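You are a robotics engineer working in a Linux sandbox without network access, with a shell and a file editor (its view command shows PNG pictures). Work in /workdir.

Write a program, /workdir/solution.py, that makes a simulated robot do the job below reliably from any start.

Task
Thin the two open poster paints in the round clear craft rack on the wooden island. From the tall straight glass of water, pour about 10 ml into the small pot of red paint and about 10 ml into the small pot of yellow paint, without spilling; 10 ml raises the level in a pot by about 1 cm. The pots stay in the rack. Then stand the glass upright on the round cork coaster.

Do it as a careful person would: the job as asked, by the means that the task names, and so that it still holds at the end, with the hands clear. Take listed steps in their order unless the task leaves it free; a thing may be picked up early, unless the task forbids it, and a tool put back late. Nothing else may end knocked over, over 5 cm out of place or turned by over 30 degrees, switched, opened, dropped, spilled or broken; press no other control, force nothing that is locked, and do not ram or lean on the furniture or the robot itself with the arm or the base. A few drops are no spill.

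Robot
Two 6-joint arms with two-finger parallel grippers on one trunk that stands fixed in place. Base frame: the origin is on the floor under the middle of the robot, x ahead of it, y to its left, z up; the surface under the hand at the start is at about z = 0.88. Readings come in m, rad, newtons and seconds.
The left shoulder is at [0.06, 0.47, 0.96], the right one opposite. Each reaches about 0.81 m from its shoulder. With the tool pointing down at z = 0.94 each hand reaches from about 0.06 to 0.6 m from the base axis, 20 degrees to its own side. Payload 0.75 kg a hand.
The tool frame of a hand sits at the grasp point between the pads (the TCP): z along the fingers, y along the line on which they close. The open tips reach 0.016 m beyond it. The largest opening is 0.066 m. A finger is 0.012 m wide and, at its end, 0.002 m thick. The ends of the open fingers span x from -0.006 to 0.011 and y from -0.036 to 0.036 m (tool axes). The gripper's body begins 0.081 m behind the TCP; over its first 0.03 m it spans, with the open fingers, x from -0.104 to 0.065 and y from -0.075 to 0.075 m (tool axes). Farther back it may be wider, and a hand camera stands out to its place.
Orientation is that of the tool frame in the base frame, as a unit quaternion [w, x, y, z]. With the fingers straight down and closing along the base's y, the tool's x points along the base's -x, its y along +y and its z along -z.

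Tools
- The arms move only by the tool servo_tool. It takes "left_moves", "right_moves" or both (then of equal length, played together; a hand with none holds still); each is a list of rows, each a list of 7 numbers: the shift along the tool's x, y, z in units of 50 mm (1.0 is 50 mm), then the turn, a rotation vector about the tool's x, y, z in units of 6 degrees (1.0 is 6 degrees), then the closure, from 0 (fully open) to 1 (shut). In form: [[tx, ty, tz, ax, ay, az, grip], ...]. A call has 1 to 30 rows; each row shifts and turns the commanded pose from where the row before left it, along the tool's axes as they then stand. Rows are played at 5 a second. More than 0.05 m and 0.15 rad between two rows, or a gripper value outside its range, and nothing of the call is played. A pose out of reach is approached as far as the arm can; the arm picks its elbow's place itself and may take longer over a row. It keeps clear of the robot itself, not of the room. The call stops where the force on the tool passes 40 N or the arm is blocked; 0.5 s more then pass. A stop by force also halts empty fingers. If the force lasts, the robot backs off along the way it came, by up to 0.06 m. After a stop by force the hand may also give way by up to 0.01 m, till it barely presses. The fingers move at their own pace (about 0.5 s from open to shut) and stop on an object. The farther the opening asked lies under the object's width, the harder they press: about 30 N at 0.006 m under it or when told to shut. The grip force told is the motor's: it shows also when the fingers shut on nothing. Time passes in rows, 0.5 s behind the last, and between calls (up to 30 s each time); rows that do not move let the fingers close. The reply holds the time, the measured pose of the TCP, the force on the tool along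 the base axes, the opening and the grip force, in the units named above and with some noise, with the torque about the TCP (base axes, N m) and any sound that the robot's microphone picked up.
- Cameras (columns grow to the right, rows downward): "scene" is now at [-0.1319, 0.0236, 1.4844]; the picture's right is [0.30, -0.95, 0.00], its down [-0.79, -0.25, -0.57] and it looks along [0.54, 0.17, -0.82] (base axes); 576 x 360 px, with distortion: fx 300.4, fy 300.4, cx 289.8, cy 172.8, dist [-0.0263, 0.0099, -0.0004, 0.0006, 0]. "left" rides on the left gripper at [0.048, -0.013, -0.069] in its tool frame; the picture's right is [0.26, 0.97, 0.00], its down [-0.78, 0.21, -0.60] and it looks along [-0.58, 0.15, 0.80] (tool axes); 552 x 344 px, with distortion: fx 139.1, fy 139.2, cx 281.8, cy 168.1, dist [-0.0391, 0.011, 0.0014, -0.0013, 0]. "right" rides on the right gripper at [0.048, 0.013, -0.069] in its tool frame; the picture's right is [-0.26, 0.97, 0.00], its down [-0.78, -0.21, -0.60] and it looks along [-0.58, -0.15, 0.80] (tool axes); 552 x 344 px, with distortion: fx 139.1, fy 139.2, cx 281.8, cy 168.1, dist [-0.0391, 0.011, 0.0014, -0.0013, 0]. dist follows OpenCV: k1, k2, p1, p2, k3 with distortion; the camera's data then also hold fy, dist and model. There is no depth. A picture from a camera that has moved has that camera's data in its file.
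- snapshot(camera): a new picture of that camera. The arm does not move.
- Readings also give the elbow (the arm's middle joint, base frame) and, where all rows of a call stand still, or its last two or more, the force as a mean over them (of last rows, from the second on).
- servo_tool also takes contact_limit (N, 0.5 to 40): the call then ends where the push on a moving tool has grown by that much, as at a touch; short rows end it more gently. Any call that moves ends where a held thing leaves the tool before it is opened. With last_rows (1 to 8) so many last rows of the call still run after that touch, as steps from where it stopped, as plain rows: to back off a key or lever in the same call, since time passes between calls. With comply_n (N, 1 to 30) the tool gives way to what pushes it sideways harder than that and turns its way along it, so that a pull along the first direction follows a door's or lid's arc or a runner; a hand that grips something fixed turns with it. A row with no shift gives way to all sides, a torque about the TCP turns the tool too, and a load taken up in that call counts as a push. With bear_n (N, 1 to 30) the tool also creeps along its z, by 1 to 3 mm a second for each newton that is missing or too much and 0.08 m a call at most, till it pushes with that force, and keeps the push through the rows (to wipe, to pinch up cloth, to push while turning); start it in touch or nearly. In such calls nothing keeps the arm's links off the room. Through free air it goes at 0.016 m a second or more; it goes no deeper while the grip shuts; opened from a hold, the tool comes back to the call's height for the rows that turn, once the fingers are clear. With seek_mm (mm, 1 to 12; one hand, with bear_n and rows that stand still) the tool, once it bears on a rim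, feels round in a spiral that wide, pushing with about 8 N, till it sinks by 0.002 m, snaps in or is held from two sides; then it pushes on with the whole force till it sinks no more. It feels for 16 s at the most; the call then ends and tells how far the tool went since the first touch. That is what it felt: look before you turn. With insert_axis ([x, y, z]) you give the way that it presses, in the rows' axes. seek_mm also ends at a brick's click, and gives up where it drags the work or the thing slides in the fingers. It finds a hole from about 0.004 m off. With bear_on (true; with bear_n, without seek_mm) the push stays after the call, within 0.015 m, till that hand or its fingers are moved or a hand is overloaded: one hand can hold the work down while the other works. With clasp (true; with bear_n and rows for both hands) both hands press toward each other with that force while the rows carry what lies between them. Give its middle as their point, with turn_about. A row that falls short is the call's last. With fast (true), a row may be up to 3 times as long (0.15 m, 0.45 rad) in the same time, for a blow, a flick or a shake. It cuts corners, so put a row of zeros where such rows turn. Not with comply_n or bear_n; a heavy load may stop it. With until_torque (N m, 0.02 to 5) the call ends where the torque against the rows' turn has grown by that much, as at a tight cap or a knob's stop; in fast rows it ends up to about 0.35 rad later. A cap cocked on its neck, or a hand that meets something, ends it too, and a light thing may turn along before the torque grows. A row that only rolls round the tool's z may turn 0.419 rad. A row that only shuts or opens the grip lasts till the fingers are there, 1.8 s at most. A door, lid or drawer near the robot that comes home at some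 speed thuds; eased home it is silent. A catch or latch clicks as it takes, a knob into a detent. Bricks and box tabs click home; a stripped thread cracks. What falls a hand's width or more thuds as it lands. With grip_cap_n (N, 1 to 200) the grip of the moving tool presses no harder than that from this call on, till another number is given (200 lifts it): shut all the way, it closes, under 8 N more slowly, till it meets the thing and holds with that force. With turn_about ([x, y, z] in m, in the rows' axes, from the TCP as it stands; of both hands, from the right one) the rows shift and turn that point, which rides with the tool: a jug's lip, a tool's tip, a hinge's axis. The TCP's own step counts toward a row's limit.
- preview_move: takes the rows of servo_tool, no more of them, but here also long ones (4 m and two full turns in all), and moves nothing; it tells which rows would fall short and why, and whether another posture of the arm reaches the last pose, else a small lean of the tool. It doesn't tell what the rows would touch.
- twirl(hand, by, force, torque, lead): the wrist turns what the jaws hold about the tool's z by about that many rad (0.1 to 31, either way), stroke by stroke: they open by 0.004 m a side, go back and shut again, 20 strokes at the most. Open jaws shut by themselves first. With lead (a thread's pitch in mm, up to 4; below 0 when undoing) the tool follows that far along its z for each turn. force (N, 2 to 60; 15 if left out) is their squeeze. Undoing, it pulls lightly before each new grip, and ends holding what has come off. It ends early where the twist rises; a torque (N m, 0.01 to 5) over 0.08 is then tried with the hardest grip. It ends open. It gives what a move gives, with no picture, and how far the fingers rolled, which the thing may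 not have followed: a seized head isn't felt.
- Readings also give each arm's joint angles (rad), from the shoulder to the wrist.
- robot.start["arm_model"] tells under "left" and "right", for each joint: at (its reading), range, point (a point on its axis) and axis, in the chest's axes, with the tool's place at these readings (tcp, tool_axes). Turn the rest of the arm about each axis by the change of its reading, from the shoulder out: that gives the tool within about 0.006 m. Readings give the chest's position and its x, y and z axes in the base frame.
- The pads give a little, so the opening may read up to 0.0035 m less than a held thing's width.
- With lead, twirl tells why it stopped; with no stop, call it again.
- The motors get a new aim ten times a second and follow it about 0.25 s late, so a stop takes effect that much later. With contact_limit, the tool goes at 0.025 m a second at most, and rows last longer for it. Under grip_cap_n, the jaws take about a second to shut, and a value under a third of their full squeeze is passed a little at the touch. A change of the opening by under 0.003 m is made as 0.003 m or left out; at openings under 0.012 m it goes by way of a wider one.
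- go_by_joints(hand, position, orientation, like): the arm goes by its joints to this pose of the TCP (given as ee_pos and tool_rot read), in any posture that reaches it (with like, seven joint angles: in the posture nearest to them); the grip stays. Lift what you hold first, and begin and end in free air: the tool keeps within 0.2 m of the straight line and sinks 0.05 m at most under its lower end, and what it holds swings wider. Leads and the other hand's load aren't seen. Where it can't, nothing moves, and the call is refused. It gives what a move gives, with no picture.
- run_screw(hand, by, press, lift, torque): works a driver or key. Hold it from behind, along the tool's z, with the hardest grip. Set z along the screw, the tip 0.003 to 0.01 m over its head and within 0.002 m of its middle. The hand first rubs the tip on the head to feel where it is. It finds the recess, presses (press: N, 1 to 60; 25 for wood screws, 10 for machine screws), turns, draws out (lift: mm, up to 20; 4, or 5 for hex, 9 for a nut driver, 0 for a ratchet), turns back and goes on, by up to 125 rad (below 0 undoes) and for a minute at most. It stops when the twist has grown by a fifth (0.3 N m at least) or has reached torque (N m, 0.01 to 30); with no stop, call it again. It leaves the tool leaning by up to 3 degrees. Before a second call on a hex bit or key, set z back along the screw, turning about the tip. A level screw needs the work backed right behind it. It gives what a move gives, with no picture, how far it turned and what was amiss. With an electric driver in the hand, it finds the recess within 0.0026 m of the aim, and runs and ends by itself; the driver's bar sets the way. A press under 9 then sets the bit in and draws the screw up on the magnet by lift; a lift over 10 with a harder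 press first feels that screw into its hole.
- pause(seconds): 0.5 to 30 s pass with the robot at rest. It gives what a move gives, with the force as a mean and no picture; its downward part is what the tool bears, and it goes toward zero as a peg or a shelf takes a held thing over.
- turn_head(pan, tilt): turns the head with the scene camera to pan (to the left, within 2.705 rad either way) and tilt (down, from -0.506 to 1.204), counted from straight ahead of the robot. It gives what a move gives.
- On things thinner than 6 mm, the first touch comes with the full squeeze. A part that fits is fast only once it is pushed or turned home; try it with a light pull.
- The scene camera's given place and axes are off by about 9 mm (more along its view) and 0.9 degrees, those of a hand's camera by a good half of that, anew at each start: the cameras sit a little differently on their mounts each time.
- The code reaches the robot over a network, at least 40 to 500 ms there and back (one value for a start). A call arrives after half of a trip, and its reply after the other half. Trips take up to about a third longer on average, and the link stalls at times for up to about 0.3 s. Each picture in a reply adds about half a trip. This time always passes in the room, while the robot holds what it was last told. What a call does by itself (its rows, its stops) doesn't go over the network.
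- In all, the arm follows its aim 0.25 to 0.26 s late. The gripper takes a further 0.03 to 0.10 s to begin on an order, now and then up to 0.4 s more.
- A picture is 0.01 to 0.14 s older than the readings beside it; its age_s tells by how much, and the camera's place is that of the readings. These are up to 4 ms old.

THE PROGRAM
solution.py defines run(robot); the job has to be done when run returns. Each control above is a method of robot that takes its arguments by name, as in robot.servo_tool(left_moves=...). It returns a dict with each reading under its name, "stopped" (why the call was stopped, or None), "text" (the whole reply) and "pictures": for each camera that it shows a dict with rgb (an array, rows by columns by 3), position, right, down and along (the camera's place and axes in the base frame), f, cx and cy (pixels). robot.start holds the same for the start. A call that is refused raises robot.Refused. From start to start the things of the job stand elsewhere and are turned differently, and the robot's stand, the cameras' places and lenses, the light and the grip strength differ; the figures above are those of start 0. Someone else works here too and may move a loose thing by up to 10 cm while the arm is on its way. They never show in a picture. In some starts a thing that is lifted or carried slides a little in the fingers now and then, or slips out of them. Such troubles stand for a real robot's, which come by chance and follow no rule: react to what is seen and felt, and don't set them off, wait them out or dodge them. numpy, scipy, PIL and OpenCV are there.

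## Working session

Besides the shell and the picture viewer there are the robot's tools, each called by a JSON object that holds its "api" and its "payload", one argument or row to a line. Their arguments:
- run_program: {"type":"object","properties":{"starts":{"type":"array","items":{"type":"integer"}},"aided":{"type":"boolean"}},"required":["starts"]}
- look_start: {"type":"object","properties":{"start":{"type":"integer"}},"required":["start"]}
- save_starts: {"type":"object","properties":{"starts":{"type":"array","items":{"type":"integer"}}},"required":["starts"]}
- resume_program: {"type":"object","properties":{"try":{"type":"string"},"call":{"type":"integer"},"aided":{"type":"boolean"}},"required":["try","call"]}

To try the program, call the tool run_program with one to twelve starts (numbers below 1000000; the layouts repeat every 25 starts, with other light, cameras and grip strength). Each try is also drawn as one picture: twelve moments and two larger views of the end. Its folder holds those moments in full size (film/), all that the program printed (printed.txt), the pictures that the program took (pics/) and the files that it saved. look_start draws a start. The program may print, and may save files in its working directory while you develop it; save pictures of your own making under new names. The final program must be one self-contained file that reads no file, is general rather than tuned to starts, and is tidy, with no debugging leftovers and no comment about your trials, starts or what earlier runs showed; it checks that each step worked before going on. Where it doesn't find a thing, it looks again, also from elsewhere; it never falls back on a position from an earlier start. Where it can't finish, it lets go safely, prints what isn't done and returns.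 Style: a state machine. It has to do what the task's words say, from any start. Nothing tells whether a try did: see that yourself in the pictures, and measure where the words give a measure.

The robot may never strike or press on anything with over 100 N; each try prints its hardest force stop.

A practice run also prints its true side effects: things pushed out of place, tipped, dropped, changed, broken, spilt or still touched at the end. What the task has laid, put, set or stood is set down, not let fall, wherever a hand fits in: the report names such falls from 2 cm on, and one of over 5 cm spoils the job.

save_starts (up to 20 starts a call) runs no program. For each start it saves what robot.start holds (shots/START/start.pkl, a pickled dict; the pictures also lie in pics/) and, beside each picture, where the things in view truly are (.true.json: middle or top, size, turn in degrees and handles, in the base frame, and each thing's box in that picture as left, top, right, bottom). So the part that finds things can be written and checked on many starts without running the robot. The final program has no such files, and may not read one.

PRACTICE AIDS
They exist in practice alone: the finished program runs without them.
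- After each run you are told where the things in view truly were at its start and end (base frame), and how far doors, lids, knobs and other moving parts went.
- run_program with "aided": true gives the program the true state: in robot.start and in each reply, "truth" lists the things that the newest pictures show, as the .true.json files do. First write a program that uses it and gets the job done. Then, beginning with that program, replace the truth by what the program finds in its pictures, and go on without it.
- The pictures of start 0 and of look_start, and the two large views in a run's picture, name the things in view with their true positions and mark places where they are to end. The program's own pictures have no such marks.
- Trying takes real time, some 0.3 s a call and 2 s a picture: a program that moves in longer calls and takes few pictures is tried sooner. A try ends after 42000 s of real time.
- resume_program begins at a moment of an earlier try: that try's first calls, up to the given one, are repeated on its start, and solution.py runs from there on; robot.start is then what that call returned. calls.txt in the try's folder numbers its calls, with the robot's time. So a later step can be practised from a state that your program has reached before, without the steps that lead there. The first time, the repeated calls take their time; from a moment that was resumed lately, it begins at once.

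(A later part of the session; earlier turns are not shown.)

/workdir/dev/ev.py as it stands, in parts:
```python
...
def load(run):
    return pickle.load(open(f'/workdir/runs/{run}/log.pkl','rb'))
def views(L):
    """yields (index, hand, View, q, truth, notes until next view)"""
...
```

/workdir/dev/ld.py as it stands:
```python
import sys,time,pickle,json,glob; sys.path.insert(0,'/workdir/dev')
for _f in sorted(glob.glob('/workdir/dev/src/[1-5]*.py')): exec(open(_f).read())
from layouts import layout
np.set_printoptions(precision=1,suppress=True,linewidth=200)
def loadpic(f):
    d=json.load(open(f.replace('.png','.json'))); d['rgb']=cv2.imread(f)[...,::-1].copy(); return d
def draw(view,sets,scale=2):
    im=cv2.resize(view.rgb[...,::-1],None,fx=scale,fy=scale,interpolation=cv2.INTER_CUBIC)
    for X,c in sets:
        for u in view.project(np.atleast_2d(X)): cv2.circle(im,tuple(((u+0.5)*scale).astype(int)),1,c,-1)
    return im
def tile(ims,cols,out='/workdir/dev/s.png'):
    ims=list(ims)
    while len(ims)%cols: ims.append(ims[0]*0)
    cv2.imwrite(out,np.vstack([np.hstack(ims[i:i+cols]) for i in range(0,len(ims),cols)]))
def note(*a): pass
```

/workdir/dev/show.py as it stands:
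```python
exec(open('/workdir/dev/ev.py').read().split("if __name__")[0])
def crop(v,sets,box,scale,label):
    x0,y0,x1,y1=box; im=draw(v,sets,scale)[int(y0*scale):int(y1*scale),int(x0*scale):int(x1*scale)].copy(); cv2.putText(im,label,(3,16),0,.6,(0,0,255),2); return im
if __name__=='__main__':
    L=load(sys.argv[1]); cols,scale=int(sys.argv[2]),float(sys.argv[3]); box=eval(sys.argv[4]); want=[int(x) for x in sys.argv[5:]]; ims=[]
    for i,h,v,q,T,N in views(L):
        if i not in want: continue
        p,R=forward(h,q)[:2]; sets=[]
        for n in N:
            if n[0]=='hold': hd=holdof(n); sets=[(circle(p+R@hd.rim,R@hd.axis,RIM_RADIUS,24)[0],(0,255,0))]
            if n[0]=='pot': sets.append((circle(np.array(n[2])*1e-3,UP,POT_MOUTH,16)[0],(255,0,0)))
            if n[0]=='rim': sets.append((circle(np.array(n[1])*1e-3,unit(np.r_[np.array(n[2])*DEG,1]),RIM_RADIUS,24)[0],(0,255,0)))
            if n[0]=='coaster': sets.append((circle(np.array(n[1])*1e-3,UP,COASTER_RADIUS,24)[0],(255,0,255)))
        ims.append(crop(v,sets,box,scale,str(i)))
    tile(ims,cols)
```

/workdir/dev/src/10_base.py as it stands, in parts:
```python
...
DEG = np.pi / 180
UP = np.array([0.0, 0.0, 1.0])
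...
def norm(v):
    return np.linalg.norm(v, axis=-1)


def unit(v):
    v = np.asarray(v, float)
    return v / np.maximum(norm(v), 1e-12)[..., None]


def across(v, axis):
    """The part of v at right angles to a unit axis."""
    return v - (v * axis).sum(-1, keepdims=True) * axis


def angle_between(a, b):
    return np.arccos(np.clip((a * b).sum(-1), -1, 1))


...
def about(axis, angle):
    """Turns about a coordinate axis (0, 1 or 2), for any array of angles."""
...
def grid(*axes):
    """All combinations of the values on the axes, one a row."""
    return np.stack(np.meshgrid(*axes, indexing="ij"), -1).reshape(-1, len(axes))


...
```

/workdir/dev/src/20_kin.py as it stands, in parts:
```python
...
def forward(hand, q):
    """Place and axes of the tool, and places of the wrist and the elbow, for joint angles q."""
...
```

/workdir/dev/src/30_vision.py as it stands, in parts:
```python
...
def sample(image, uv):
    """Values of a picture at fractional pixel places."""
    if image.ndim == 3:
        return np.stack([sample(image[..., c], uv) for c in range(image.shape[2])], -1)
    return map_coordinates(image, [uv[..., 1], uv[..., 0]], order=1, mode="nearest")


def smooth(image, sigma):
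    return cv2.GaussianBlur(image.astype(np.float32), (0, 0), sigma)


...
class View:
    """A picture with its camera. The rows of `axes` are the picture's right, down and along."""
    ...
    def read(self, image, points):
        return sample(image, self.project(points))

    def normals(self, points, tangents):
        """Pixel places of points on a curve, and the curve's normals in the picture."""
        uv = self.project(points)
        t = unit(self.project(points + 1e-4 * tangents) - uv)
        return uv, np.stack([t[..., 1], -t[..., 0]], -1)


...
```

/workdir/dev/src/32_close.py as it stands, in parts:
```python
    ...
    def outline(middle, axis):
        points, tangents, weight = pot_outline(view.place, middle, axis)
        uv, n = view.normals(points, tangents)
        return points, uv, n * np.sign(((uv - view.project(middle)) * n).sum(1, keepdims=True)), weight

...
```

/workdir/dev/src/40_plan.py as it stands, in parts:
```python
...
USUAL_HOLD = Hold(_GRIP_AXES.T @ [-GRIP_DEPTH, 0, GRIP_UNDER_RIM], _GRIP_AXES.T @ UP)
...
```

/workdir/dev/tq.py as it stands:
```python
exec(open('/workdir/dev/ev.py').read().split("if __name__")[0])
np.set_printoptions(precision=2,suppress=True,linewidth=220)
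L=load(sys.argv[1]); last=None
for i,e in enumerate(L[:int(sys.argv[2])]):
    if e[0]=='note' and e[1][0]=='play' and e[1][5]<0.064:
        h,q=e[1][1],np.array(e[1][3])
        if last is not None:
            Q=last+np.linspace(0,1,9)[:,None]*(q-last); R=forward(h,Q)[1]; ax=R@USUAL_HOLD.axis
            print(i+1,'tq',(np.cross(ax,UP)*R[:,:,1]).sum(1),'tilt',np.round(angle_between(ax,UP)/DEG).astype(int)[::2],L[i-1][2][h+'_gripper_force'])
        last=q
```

View /workdir/dev/s.png

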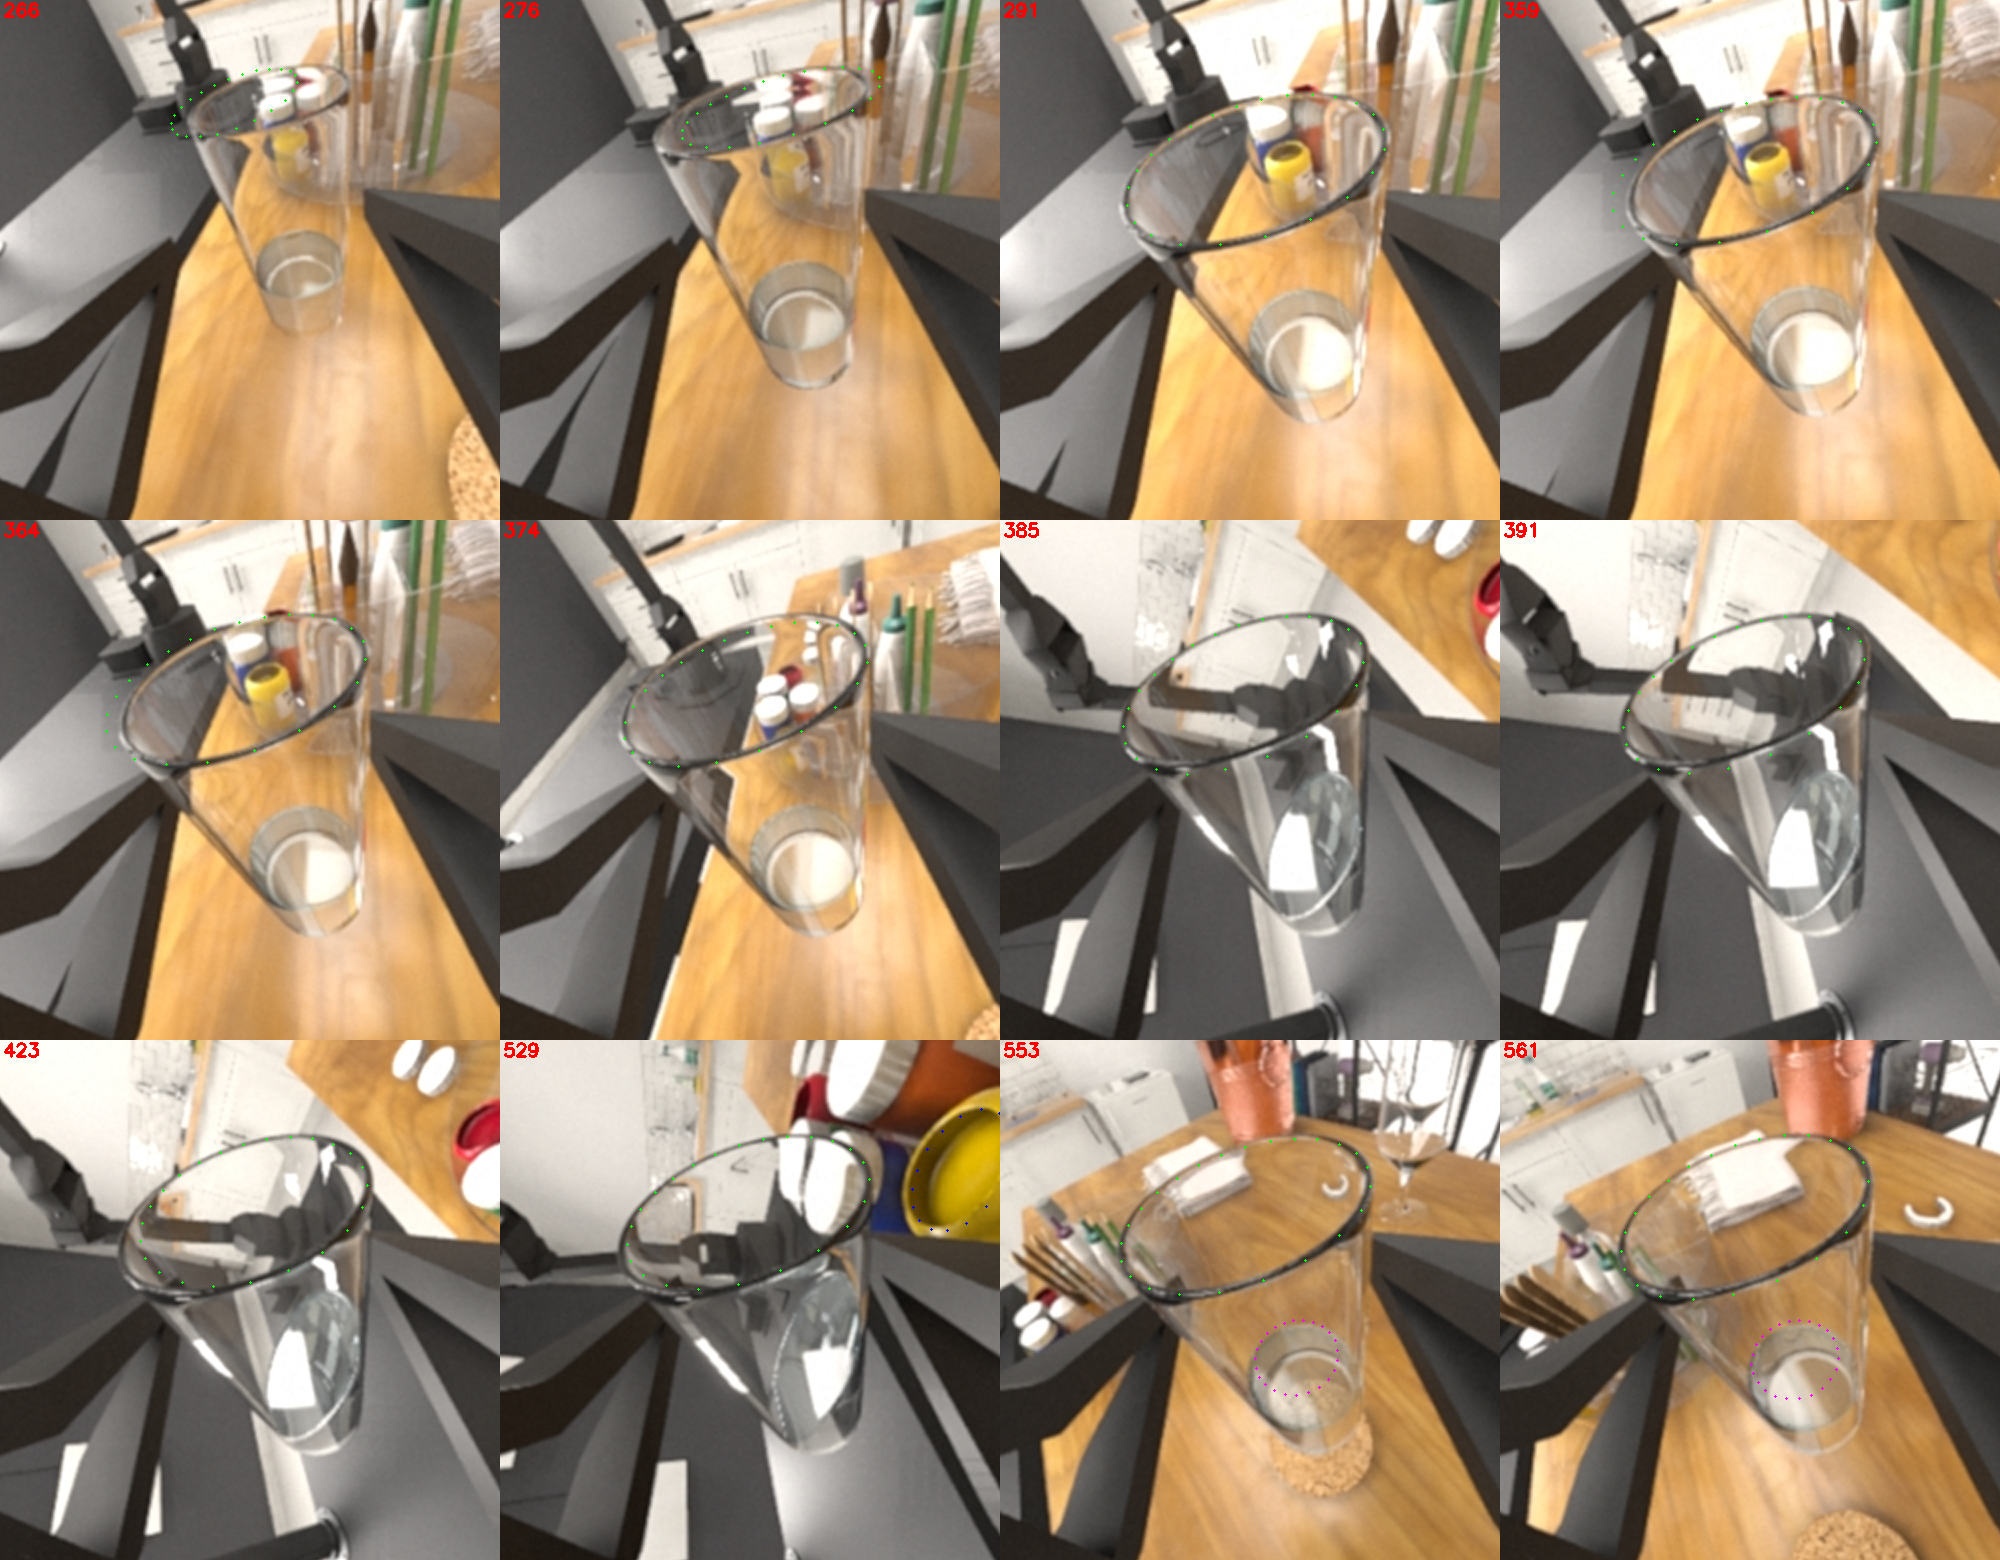

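```bash
cd /workdir; python dev/show.py 016_start0 3 1.2 "(0,0,552,344)" 147 155 176 385 391 397 508 522 529
```

```text
(no output)
```

View /workdir/dev/s.png

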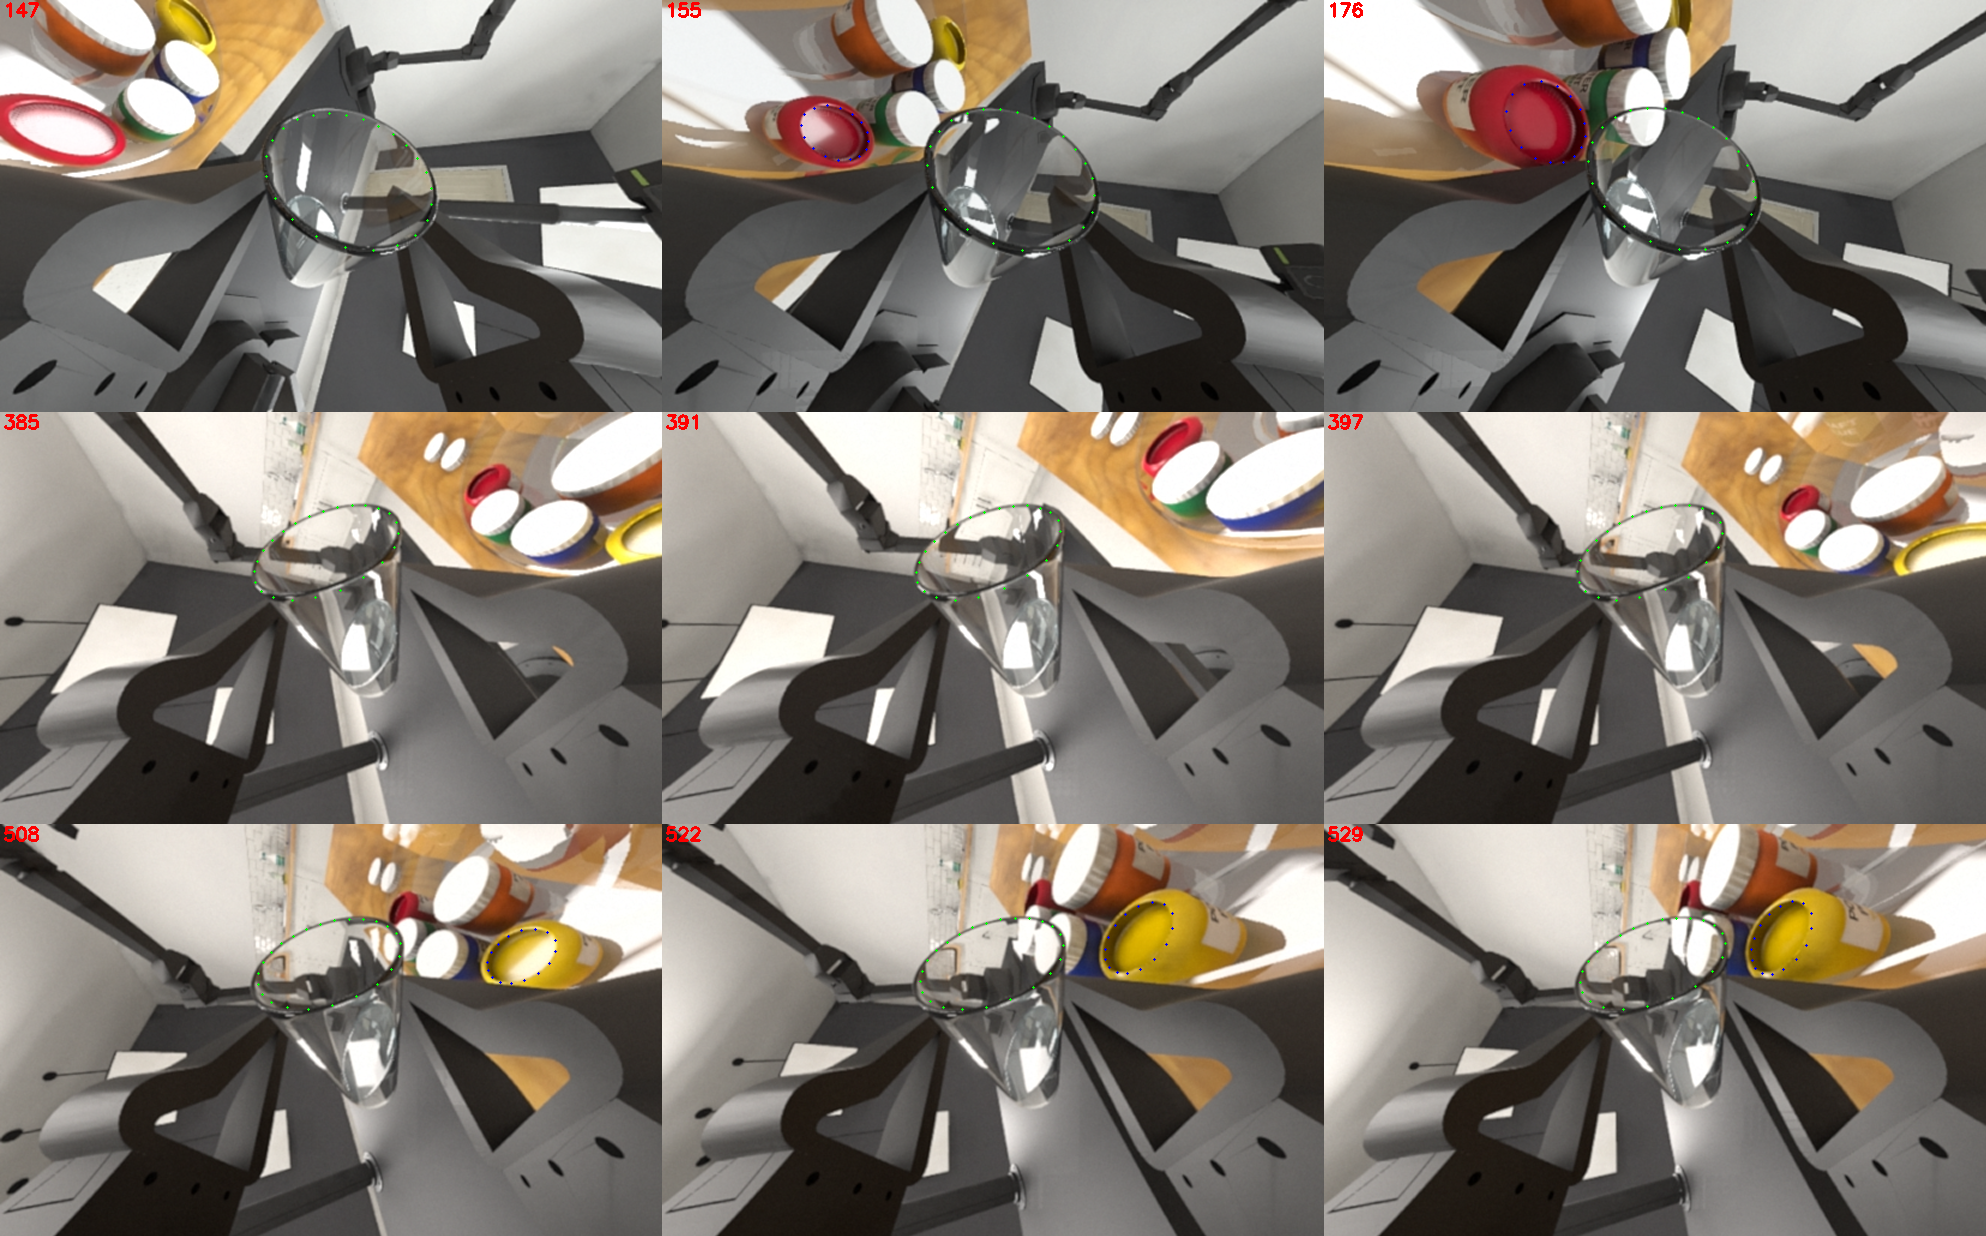

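```bash
cd /workdir; cat > dev/gfit.py <<'EOF'
class Edges:
    """Which way the edges and lines of a picture run, whether they are light or dark."""

    def __init__(self, view):
        self.view = view
        light = np.log(smooth(view.rgb, 0.7) + 25)
        gy, gx = np.gradient(light, axis=(0, 1))
        energy = (gx * gx + gy * gy).mean(2) + EPS ** 2
        self.field = np.dstack([(gx * gx - gy * gy).mean(2) / energy, (2 * gx * gy).mean(2) / energy])
        self.blurred = {}

    def agreement(self, points, tangents, blur):
        """From -1 to 1: how well the picture's edges run along curves, at each of their points."""
        if blur not in self.blurred:
            self.blurred[blur] = smooth(self.field, blur)
        uv, n = self.view.normals(points, tangents)
        a, b = np.moveaxis(sample(self.blurred[blur], uv), -1, 0)
        return a * (n[..., 0] ** 2 - n[..., 1] ** 2) + 2 * b * n[..., 0] * n[..., 1]


def glass_outline(eye, rims, axes, count):
    """Points and tangents on the rims and the two sides of glasses as they are seen from `eye`."""
    rims, axes = (v[:, None] for v in np.broadcast_arrays(rims, axes))
    towards = across(eye - rims, axes)
    e1, e2 = unit(towards), np.cross(axes, unit(towards))
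    t = np.linspace(0, 2 * np.pi, 2 * count, endpoint=False)[:, None]
    graze = np.minimum(SR / norm(towards), 0.99)[..., None]
    side = np.repeat([1, -1], count // 2)[:, None]
    depth = np.tile(0.008 + 0.125 * np.linspace(0, 1, count // 2) ** 1.5, 2)[:, None]
    points = [rims + RR * (np.cos(t) * e1 + np.sin(t) * e2),
              rims + SR * (graze * e1 + side * np.sqrt(1 - graze ** 2) * e2) - depth * axes]
    tangents = [np.cos(t) * e2 - np.sin(t) * e1, np.broadcast_to(axes, points[1].shape)]
    return np.concatenate(points, 1), np.concatenate(tangents, 1)


def fit_glass(view, pose, reach, steps, spread):
    """Finds the glass's outline.

    `pose` turns rows of numbers into rims and axes. The numbers are searched within `reach` in
    `steps`, then refined; `spread` is how far each is expected to lie from zero.
    Returns the rim's middle, the axis and the agreement of the picture with that outline.
    """
    edges, rng = Edges(view), np.random.default_rng(0)

    def score(trials, blur, count):
        agree = edges.agreement(*glass_outline(view.place, *pose(trials), count), blur).mean(1)
        return agree - 0.01 * ((trials / spread) ** 2).sum(1)

    trials = grid(*[np.arange(-(r // s), r // s + 1) * s for r, s in zip(reach, steps)])
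    scores = np.concatenate([score(part, 2.5, 14) for part in np.array_split(trials, len(trials) // 3000 + 1)])
    trials, scale = trials[np.argsort(-scores)[:40]], 0.5
    for blur, keep in ((2.0, 30), (1.5, 20), (1.2, 15), (1.2, 10), (1.2, 10), (1.2, 10)):
        trials = np.repeat(trials, 400 // len(trials), 0)
        trials = trials + scale * np.array(steps) * rng.normal(size=trials.shape)
        trials, scale = trials[np.argsort(-score(trials, blur, 32))[:keep]], 0.7 * scale
    best = np.median(trials, 0)[None]
    rim, axis = pose(best)
    return rim[0], axis[0], edges.agreement(*glass_outline(view.place, rim, axis, 32), 1.2).mean()


def fit_standing_glass(view, rim, axis, reach):
    ahead = unit(across(rim - view.place, UP))
    frame = np.array([ahead, np.cross(UP, ahead), UP])
    step = 0.025 * norm(rim - view.place)
    return fit_glass(view, lambda x: (rim + x[:, :3] @ frame, unit(axis + x[:, 3:] @ frame[:2])),
                     (1.2 * reach, reach, reach, 4 * DEG, 0), (2 * step, step, step, 3 * DEG, 3 * DEG),
                     (reach, reach, reach, 4 * DEG, 4 * DEG))


def fit_held_glass(view, hold, slack):
    """view in the tool's frame"""
    pinch = hold.rim - hold.axis * (hold.rim @ hold.axis)

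    def pose(x):
        axes = unit(about(1, x[:, 2]) @ hold.axis + np.outer(x[:, 3], [0, 1, 0]))
        return pinch + (hold.rim @ hold.axis + x[:, :1]) * axes + np.column_stack([0 * x[:, 0], x[:, 4], x[:, 1]]), axes

    return fit_glass(view, pose, np.array([0.024, 0.012, 48 * DEG, 0, 0]) * slack, (0.0015, 0.002, 2 * DEG, 1.5 * DEG, 0.001),
                     (0.015, 0.008, 25 * DEG, 2 * DEG, 0.0015))
EOF
cat > dev/gtest.py <<'EOF'
exec(open('/workdir/dev/show.py').read().split("if __name__")[0])
EPS=0.02; RR=0.030; SR=0.0305
exec(open('/workdir/dev/gfit.py').read())
L=load(sys.argv[1]); lo,hi=int(sys.argv[2]),int(sys.argv[3]); ims=[]
for i,h,v,q,T,N in views(L):
    if not lo<=i<=hi: continue
    p,R=forward(h,q)[:2]; g=[t for t in T if t['name']=='tall glass']; kinds=[n[0] for n in N]; t=time.time()
    if not g: continue
    if 'hold' in kinds or 'dry' in kinds:
        tv=View(v.picture,(v.place-p)@R,v.axes@R); rim,ax,s=fit_held_glass(tv,USUAL_HOLD,1.0); txt='held rim %s ax %s'%(rim*1e3,ax/DEG); rim,ax=p+R@rim,R@ax
    elif 'rim' in kinds or 'sight' in kinds:
        rim,ax,s=fit_standing_glass(v,np.array(g[0]['centre'])+0.075*UP,UP,0.03); txt='stand ax %s'%(ax[:2]/DEG)
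    else: continue
    print('%4d %s %-60s s %.2f tilt %.1f/%d dc %s %.1fs'%(i,h[0],txt,s,angle_between(ax,UP)/DEG,g[0]['tilt'],(rim-0.075*ax-g[0]['centre'])*1e3,time.time()-t))
    ims.append(crop(v,[(glass_outline(v.place,rim[None],ax[None],16)[0][0],(0,255,0))],(170,30,400,290),1.7,str(i)))
if len(ims)<=20: tile(ims,5)
EOF
python dev/gtest.py 016_start0 20 375
```

```text
Traceback (most recent call last):
  File "/workdir/dev/gtest.py", line 1, in <module>
    exec(open('/workdir/dev/show.py').read().split("if __name__")[0])
    ~~~~^^^^^^^^^^^^^^^^^^^^^^^^^^^^^^^^^^^^^^^^^^^^^^^^^^^^^^^^^^^^^
  File "<string>", line 1
    exec(open('/workdir/dev/ev.py').read().split("
                                                 ^
SyntaxError: unterminated string literal (detected at line 1)
```

```bash
cd /workdir; python - <<'EOF'
s=open('dev/ev.py').read(); head,main=s.split("if __name__")
show=open('dev/show.py').read().split('\n',1)[1]; crop,smain=show.split("if __name__")
open('dev/lib.py','w').write(head+crop)
H="exec(open('/workdir/dev/lib.py').read())\n"
open('dev/ev.py','w').write(H+"if __name__"+main); open('dev/show.py','w').write(H+"if __name__"+smain)
for f in ('dev/gtest.py','dev/tq.py'):
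    t=open(f).read().split('\n',1)[1]; open(f,'w').write(H+t)
EOF
python dev/gtest.py 016_start0 20 430
```

```text
  24 l stand ax [-3.2 -0.3]                                         s 0.71 tilt 3.2/0 dc [ -0.2 -14.8   9.3] 0.1s
  34 l stand ax [-1.8 -1.4]                                         s 0.64 tilt 2.3/0 dc [-14.1 -15.7  -3.7] 0.3s
  39 l stand ax [-2.5 -1.5]                                         s 0.64 tilt 3.0/0 dc [-13.4 -14.3  -1.8] 0.2s
  44 l stand ax [-3.1 -1.8]                                         s 0.66 tilt 3.6/0 dc [-13.4 -13.4  -1.7] 0.2s
  49 l stand ax [-3.1 -1.4]                                         s 0.59 tilt 3.5/0 dc [-13.5 -14.7  -0.9] 0.3s
  80 l stand ax [-3.8  0.3]                                         s 0.70 tilt 3.8/0 dc [ -0.3 -14.9  10.8] 0.1s
  90 l stand ax [-2.2 -1.4]                                         s 0.65 tilt 2.6/0 dc [-13.4 -16.1  -3.2] 0.2s
  95 l stand ax [-2.  -1.9]                                         s 0.63 tilt 2.8/0 dc [-14.  -14.6  -3.2] 0.3s
 100 l stand ax [-2.  -1.7]                                         s 0.67 tilt 2.7/0 dc [-13.2 -13.2  -2.8] 0.3s
 105 l stand ax [-2.2 -1.6]                                         s 0.68 tilt 2.7/0 dc [-13.7 -14.   -2.5] 0.4s
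 110 l stand ax [-2.3 -1.4]                                         s 0.68 tilt 2.7/0 dc [-12.9 -14.8  -3.5] 0.4s
 117 l stand ax [-1.7 -2. ]                                         s 0.79 tilt 2.6/0 dc [-14.  -11.2  -2.2] 1.1s
 122 l held rim [35.2  0.1 -5.5] ax [ 56.1   1.5 -11.8]             s 0.78 tilt 3.6/1 dc [-15.2 -11.7  -2.8] 0.4s
 127 l held rim [34.7  0.1 -6.2] ax [ 55.6   1.7 -13.7]             s 0.80 tilt 4.9/2 dc [-13.3 -11.4  -1.8] 0.3s
 132 l held rim [34.8  0.3 -6.6] ax [ 55.7   1.6 -13.5]             s 0.79 tilt 4.8/3 dc [-14.4 -12.7  -0. ] 0.4s
 147 l held rim [ 26.7  -0.6 -11.2] ax [ 52.4  -1.1 -23.2]          s 0.65 tilt 53.8/52 dc [-17.5   1.1  -3.6] 0.4s
 155 l held rim [ 27.8  -0.4 -10.4] ax [ 53.4   0.5 -20.8]          s 0.68 tilt 60.9/60 dc [-18.4   1.6  -2.1] 0.3s
 162 l held rim [26.4  0.5 -8.7] ax [ 52.2  -0.4 -23.6]             s 0.69 tilt 63.1/62 dc [-20.3  -3.2  -1.1] 0.4s
 169 l held rim [26.5  0.4 -8.7] ax [ 52.2  -0.4 -23.5]             s 0.70 tilt 64.0/63 dc [-20.7  -2.8  -1.8] 0.6s
 176 l held rim [26.6  0.4 -8.8] ax [ 52.2  -0.1 -23.5]             s 0.68 tilt 63.8/63 dc [-20.8  -2.9  -2. ] 0.6s
 182 l held rim [26.5  0.7 -8.8] ax [ 52.2   0.1 -23.6]             s 0.68 tilt 63.6/63 dc [-19.8  -2.9  -1.1] 0.4s
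 199 l held rim [ 24.9   0.6 -10.5] ax [ 52.1   0.2 -23.9]          s 0.79 tilt 1.8/4 dc [ -9.1 -14.2   1.6] 0.4s
 227 l stand ax [-2.6 -0.6]                                         s 0.71 tilt 2.7/0 dc [-12.2 -15.3   1.4] 0.3s
 252 r stand ax [ 1.9 -1. ]                                         s 0.65 tilt 2.2/0 dc [-8.3 -1.6  4.4] 0.1s
 258 r stand ax [ 1.8 -0.9]                                         s 0.62 tilt 2.0/0 dc [-8.9 -1.2  4. ] 0.1s
 266 r stand ax [ 2.2 -1.5]                                         s 0.58 tilt 2.7/0 dc [-2.  -2.8  6.4] 0.2s
 271 r stand ax [-1.4  3.1]                                         s 0.56 tilt 3.4/6 dc [-2.8  0.3  4.4] 0.4s
 276 r stand ax [ 1.5 -1.1]                                         s 0.57 tilt 1.9/1 dc [-2.2 -0.5  4.6] 0.5s
 281 r stand ax [ 2.8 -1.8]                                         s 0.63 tilt 3.3/0 dc [-0.8 -0.8  5.3] 0.4s
 286 r stand ax [ 2.4 -2. ]                                         s 0.57 tilt 3.1/0 dc [-0.3 -2.6  5.7] 0.3s
 291 r stand ax [ 2.5 -1.9]                                         s 0.69 tilt 3.1/0 dc [-1.8  0.1  3.7] 0.8s
 318 r stand ax [ 1.4 -0.4]                                         s 0.65 tilt 1.5/0 dc [-8.1 -1.3  4.7] 0.1s
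 324 r stand ax [ 1.1 -0.3]                                         s 0.61 tilt 1.2/0 dc [-7.6 -1.9  4.1] 0.1s
 332 r stand ax [ 1.9 -1.8]                                         s 0.51 tilt 2.6/0 dc [-2.1 -0.4  5.6] 0.2s
 337 r stand ax [ 1.9 -2. ]                                         s 0.58 tilt 2.8/0 dc [ 0.2 -2.8  5.8] 0.3s
 342 r stand ax [ 2.5 -2. ]                                         s 0.59 tilt 3.2/0 dc [-1.6 -1.   5.2] 0.3s
 347 r stand ax [ 2.4 -2.5]                                         s 0.57 tilt 3.5/0 dc [-1.5 -0.2  5.1] 0.3s
 352 r stand ax [ 2.4 -2.5]                                         s 0.60 tilt 3.4/0 dc [-1.6  0.1  5.4] 0.3s
 359 r stand ax [ 2.3 -2. ]                                         s 0.68 tilt 3.0/0 dc [-0.9  0.5  4.3] 1.0s
 364 r held rim [32.4 -0.8  2.5] ax [ 55.4  -1.3 -14.5]             s 0.66 tilt 2.6/1 dc [-0.7 -0.3  4.3] 0.4s
 369 r held rim [32.1 -1.2  2.9] ax [ 55.3  -1.2 -14.9]             s 0.66 tilt 3.4/2 dc [-2.1  0.   2.9] 0.4s
 374 r held rim [32.4 -0.3  2.5] ax [ 55.3  -1.  -14.9]             s 0.65 tilt 3.6/1 dc [-1.2 -0.2  3. ] 0.4s
 385 r held rim [32.5 -0.4  2.2] ax [ 55.3  -1.6 -14.9]             s 0.71 tilt 54.0/52 dc [ 0.2 -1.6  1.8] 0.4s
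 391 r held rim [32.5 -0.5  2.2] ax [ 55.3  -1.6 -14.8]             s 0.70 tilt 54.4/53 dc [ 1.7 -1.9  2.1] 0.4s
 397 r held rim [32.5 -0.2  2.1] ax [ 55.3  -1.3 -15. ]             s 0.71 tilt 54.4/52 dc [-0.2 -1.3  1. ] 0.4s
 402 r held rim [32.5 -0.1  2.2] ax [ 55.3  -1.3 -14.9]             s 0.71 tilt 54.5/52 dc [-0.2 -1.4  1.1] 0.4s
 411 r held rim [32.5 -0.3  2.2] ax [ 55.3  -1.5 -14.9]             s 0.72 tilt 55.1/53 dc [-0.1 -1.   1.5] 0.4s
 417 r held rim [31.9 -0.2  0.7] ax [ 55.   -1.2 -16. ]             s 0.71 tilt 55.3/54 dc [ 1.7 -1.2  0.9] 0.4s
 423 r held rim [31.9  0.   0.5] ax [ 55.   -0.9 -16.2]             s 0.72 tilt 55.4/54 dc [-0.2 -0.5  0.8] 0.4s
 428 r held rim [31.8  0.1  0.5] ax [ 55.   -0.9 -16.1]             s 0.72 tilt 55.5/53 dc [-0.2 -0.5  0.7] 0.4s
```

```bash
cd /workdir; python dev/gtest.py 016_start9 55 245 | cut -c1-120
cat > dev/gfalse.py <<'EOF'
exec(open('/workdir/dev/lib.py').read())
EPS=0.02; RR=0.030; SR=0.0305
exec(open('/workdir/dev/gfit.py').read())
for run in ('016_start0','016_start9'):
  out=[];o2=[]
  for i,h,v,q,T,N in views(load(run)):
    g=[t for t in T if t['name']=='tall glass']; kinds=[n[0] for n in N]
    if g and ('rim' in kinds or 'sight' in kinds):
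        r=np.array(g[0]['centre'])+0.075*UP; side=np.cross(UP,unit(across(r-v.place,UP)))
        out.append(max(fit_standing_glass(v,r+s*0.09*side,UP,0.03)[2] for s in (1,-1)))
        if 'sight' in kinds:
            p,R=forward(h,q)[:2]; o2.append(fit_held_glass(View(v.picture,(v.place-p)@R,v.axes@R),USUAL_HOLD,1.0)[2])
  print(np.array(out)*100,np.array(o2)*100)
EOF
python dev/gfalse.py
```

```text
  61 r stand ax [-1.1 -0. ]                                         s 0.67 tilt 1.1/0 dc [-2.5  4.7 -0.7] 1.4s
  66 r held rim [34.1 -1.4 -9.1] ax [ 55.5  -0.7 -14.2]             s 0.68 tilt 2.7/1 dc [-2.6  5.3 -1.2] 0.5s
  71 r held rim [33.9 -1.2 -9.3] ax [ 55.4  -0.5 -14.8]             s 0.69 tilt 2.0/2 dc [-1.4  6.  -1.7] 0.4s
  76 r held rim [33.4 -0.7 -8.1] ax [ 55.4   0.  -14.8]             s 0.69 tilt 1.7/2 dc [ 0.1  6.2 -1.7] 0.4s
  89 r held rim [34.5 -0.7 -9.6] ax [ 55.7  -0.5 -13.4]             s 0.78 tilt 55.2/57 dc [ 0.   2.8 -1. ] 0.4s
  96 r held rim [34.9 -0.1 -9.7] ax [ 55.8  -0.2 -12.8]             s 0.77 tilt 64.0/65 dc [0.  1.7 0.7] 0.4s
 103 r held rim [34.9 -0.1 -9.8] ax [ 55.8  -0.1 -12.9]             s 0.77 tilt 63.0/64 dc [ 0.6  0.9 -1.1] 0.3s
 110 r held rim [34.8 -0.3 -9.7] ax [ 55.8  -0.2 -13.1]             s 0.76 tilt 62.3/63 dc [-0.5  1.3  0.8] 0.4s
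 117 r held rim [34.8 -0.1 -9.8] ax [ 55.8  -0.1 -12.9]             s 0.76 tilt 62.6/63 dc [-1.1  1.7  0.4] 0.4s
 126 r held rim [34.6 -0.3 -9.9] ax [ 55.8  -0.2 -13.2]             s 0.75 tilt 65.1/66 dc [-0.2  1.1 -0.7] 0.4s
 132 r held rim [34.6 -0.3 -9.9] ax [ 55.7  -0.1 -13.2]             s 0.76 tilt 65.2/66 dc [-0.2  1.2 -0.7] 0.4s
 149 r held rim [ 22.   -1.6 -28.1] ax [ 51.1  -1.4 -25.8]          s 0.68 tilt 53.4/57 dc [-28.    2.7   1.3] 0.4s
 156 r held rim [ 21.8  -1.5 -27.9] ax [ 51.4  -0.4 -25.3]          s 0.67 tilt 52.2/57 dc [-29.    3.4   0.1] 0.3s
 163 r held rim [ 18.   -0.5 -25.2] ax [ 51.2  -1.3 -25.8]          s 0.65 tilt 74.0/71 dc [-26.7  -7.9   4.7] 0.4s
 170 r held rim [ 17.8  -0.7 -25.1] ax [ 51.1  -1.3 -25.9]          s 0.68 tilt 71.9/70 dc [-27.   -6.1   4.6] 0.4s
 177 r held rim [ 16.8  -0.5 -24.9] ax [ 51.4  -0.7 -25.3]          s 0.65 tilt 75.8/74 dc [-26.8  -8.    3.4] 0.4s
 195 r held rim [ 21.7  -1.5 -28.4] ax [ 51.6  -0.7 -25. ]          s 0.60 tilt 40.2/47 dc [-24.6  23.5  -0.3] 0.4s
 206 r held rim [ 22.2  -1.7 -28.6] ax [ 51.7   0.  -24.6]          s 0.65 tilt 67.1/68 dc [-31.6   1.3   3.1] 0.4s
 213 r held rim [ 21.9  -1.3 -28.1] ax [ 51.7   0.  -24.6]          s 0.64 tilt 85.2/78 dc [-29.1   6.6   9.8] 0.4s
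 225 r held rim [ 21.5  -1.5 -28.1] ax [ 51.3  -1.3 -25.5]          s 0.63 tilt 90.7/82 dc [-27.8   7.6  11. ] 0.4s
 240 r held rim [ 13.7  -0.3 -23.8] ax [ 51.5  -0.9 -25.1]          s 0.65 tilt 90.2/82 dc [-29.9  -0.   10.8] 0.4s
[30.1 30.9 55.5 54.4 42.6 30.  44.7 53.6 42.3 47.8 40.1 38.6 36.2 32.4 27.8 32.4 38.4 35.9 37.4 46.1 35.4 23.6 27.6 37.5 42.2 39.3 42.2 41.3 39.  27.7] [27.5 28.3 29.3 22.  29.4 17.9]
[38.1 58.6 59.6 59.7 58.2 60.4 44.4] [24.8]
```

View /workdir/dev/s.png

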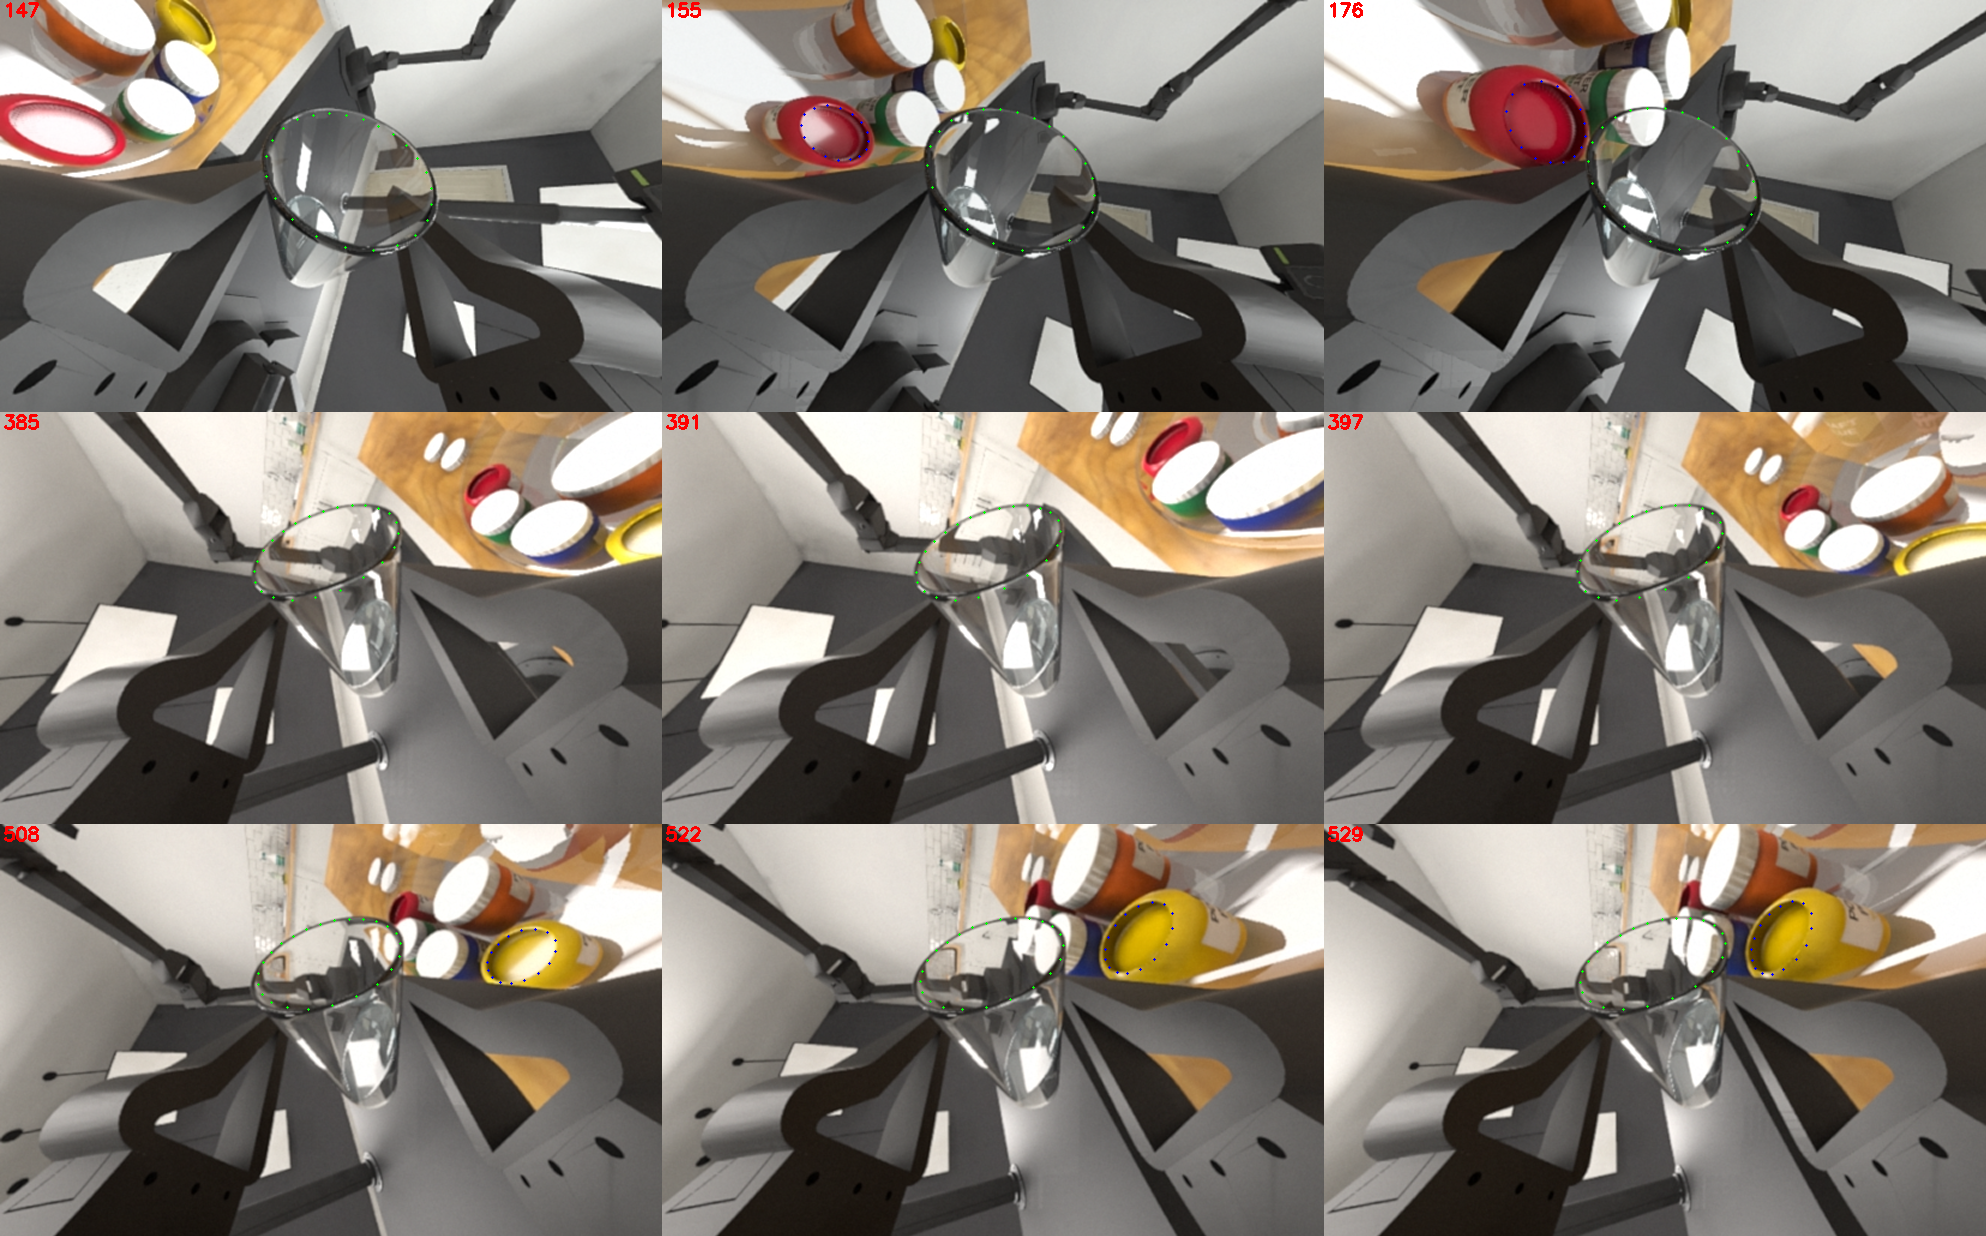

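```bash
cd /workdir; cat > dev/gfalse.py <<'EOF'
exec(open('/workdir/dev/lib.py').read())
EPS=0.02; RR=0.030; SR=0.0305
exec(open('/workdir/dev/gfit.py').read())
ims=[]
for run,ids in (('016_start0',(39,100)),('016_start9',(39,54))):
  for i,h,v,q,T,N in views(load(run)):
    g=[t for t in T if t['name']=='tall glass']
    if i in ids:
        r=np.array(g[0]['centre'])+0.075*UP; side=np.cross(UP,unit(across(r-v.place,UP)))
        F=[fit_standing_glass(v,r+s*0.09*side,UP,0.03) for s in (1,0,-1)]; print([round(f[2],2) for f in F])
        ims.append(crop(v,[(glass_outline(v.place,f[0][None],f[1][None],24)[0][0],(0,255,0)) for f in F],(0,0,552,344),1.6,str(i)))
tile(ims,2)
EOF
python dev/gfalse.py
```

```text
[np.float64(0.55), np.float64(0.64), np.float64(0.26)]
[np.float64(0.42), np.float64(0.67), np.float64(0.28)]
[np.float64(0.36), np.float64(0.62), np.float64(0.6)]
[np.float64(0.36), np.float64(0.58), np.float64(0.6)]
```

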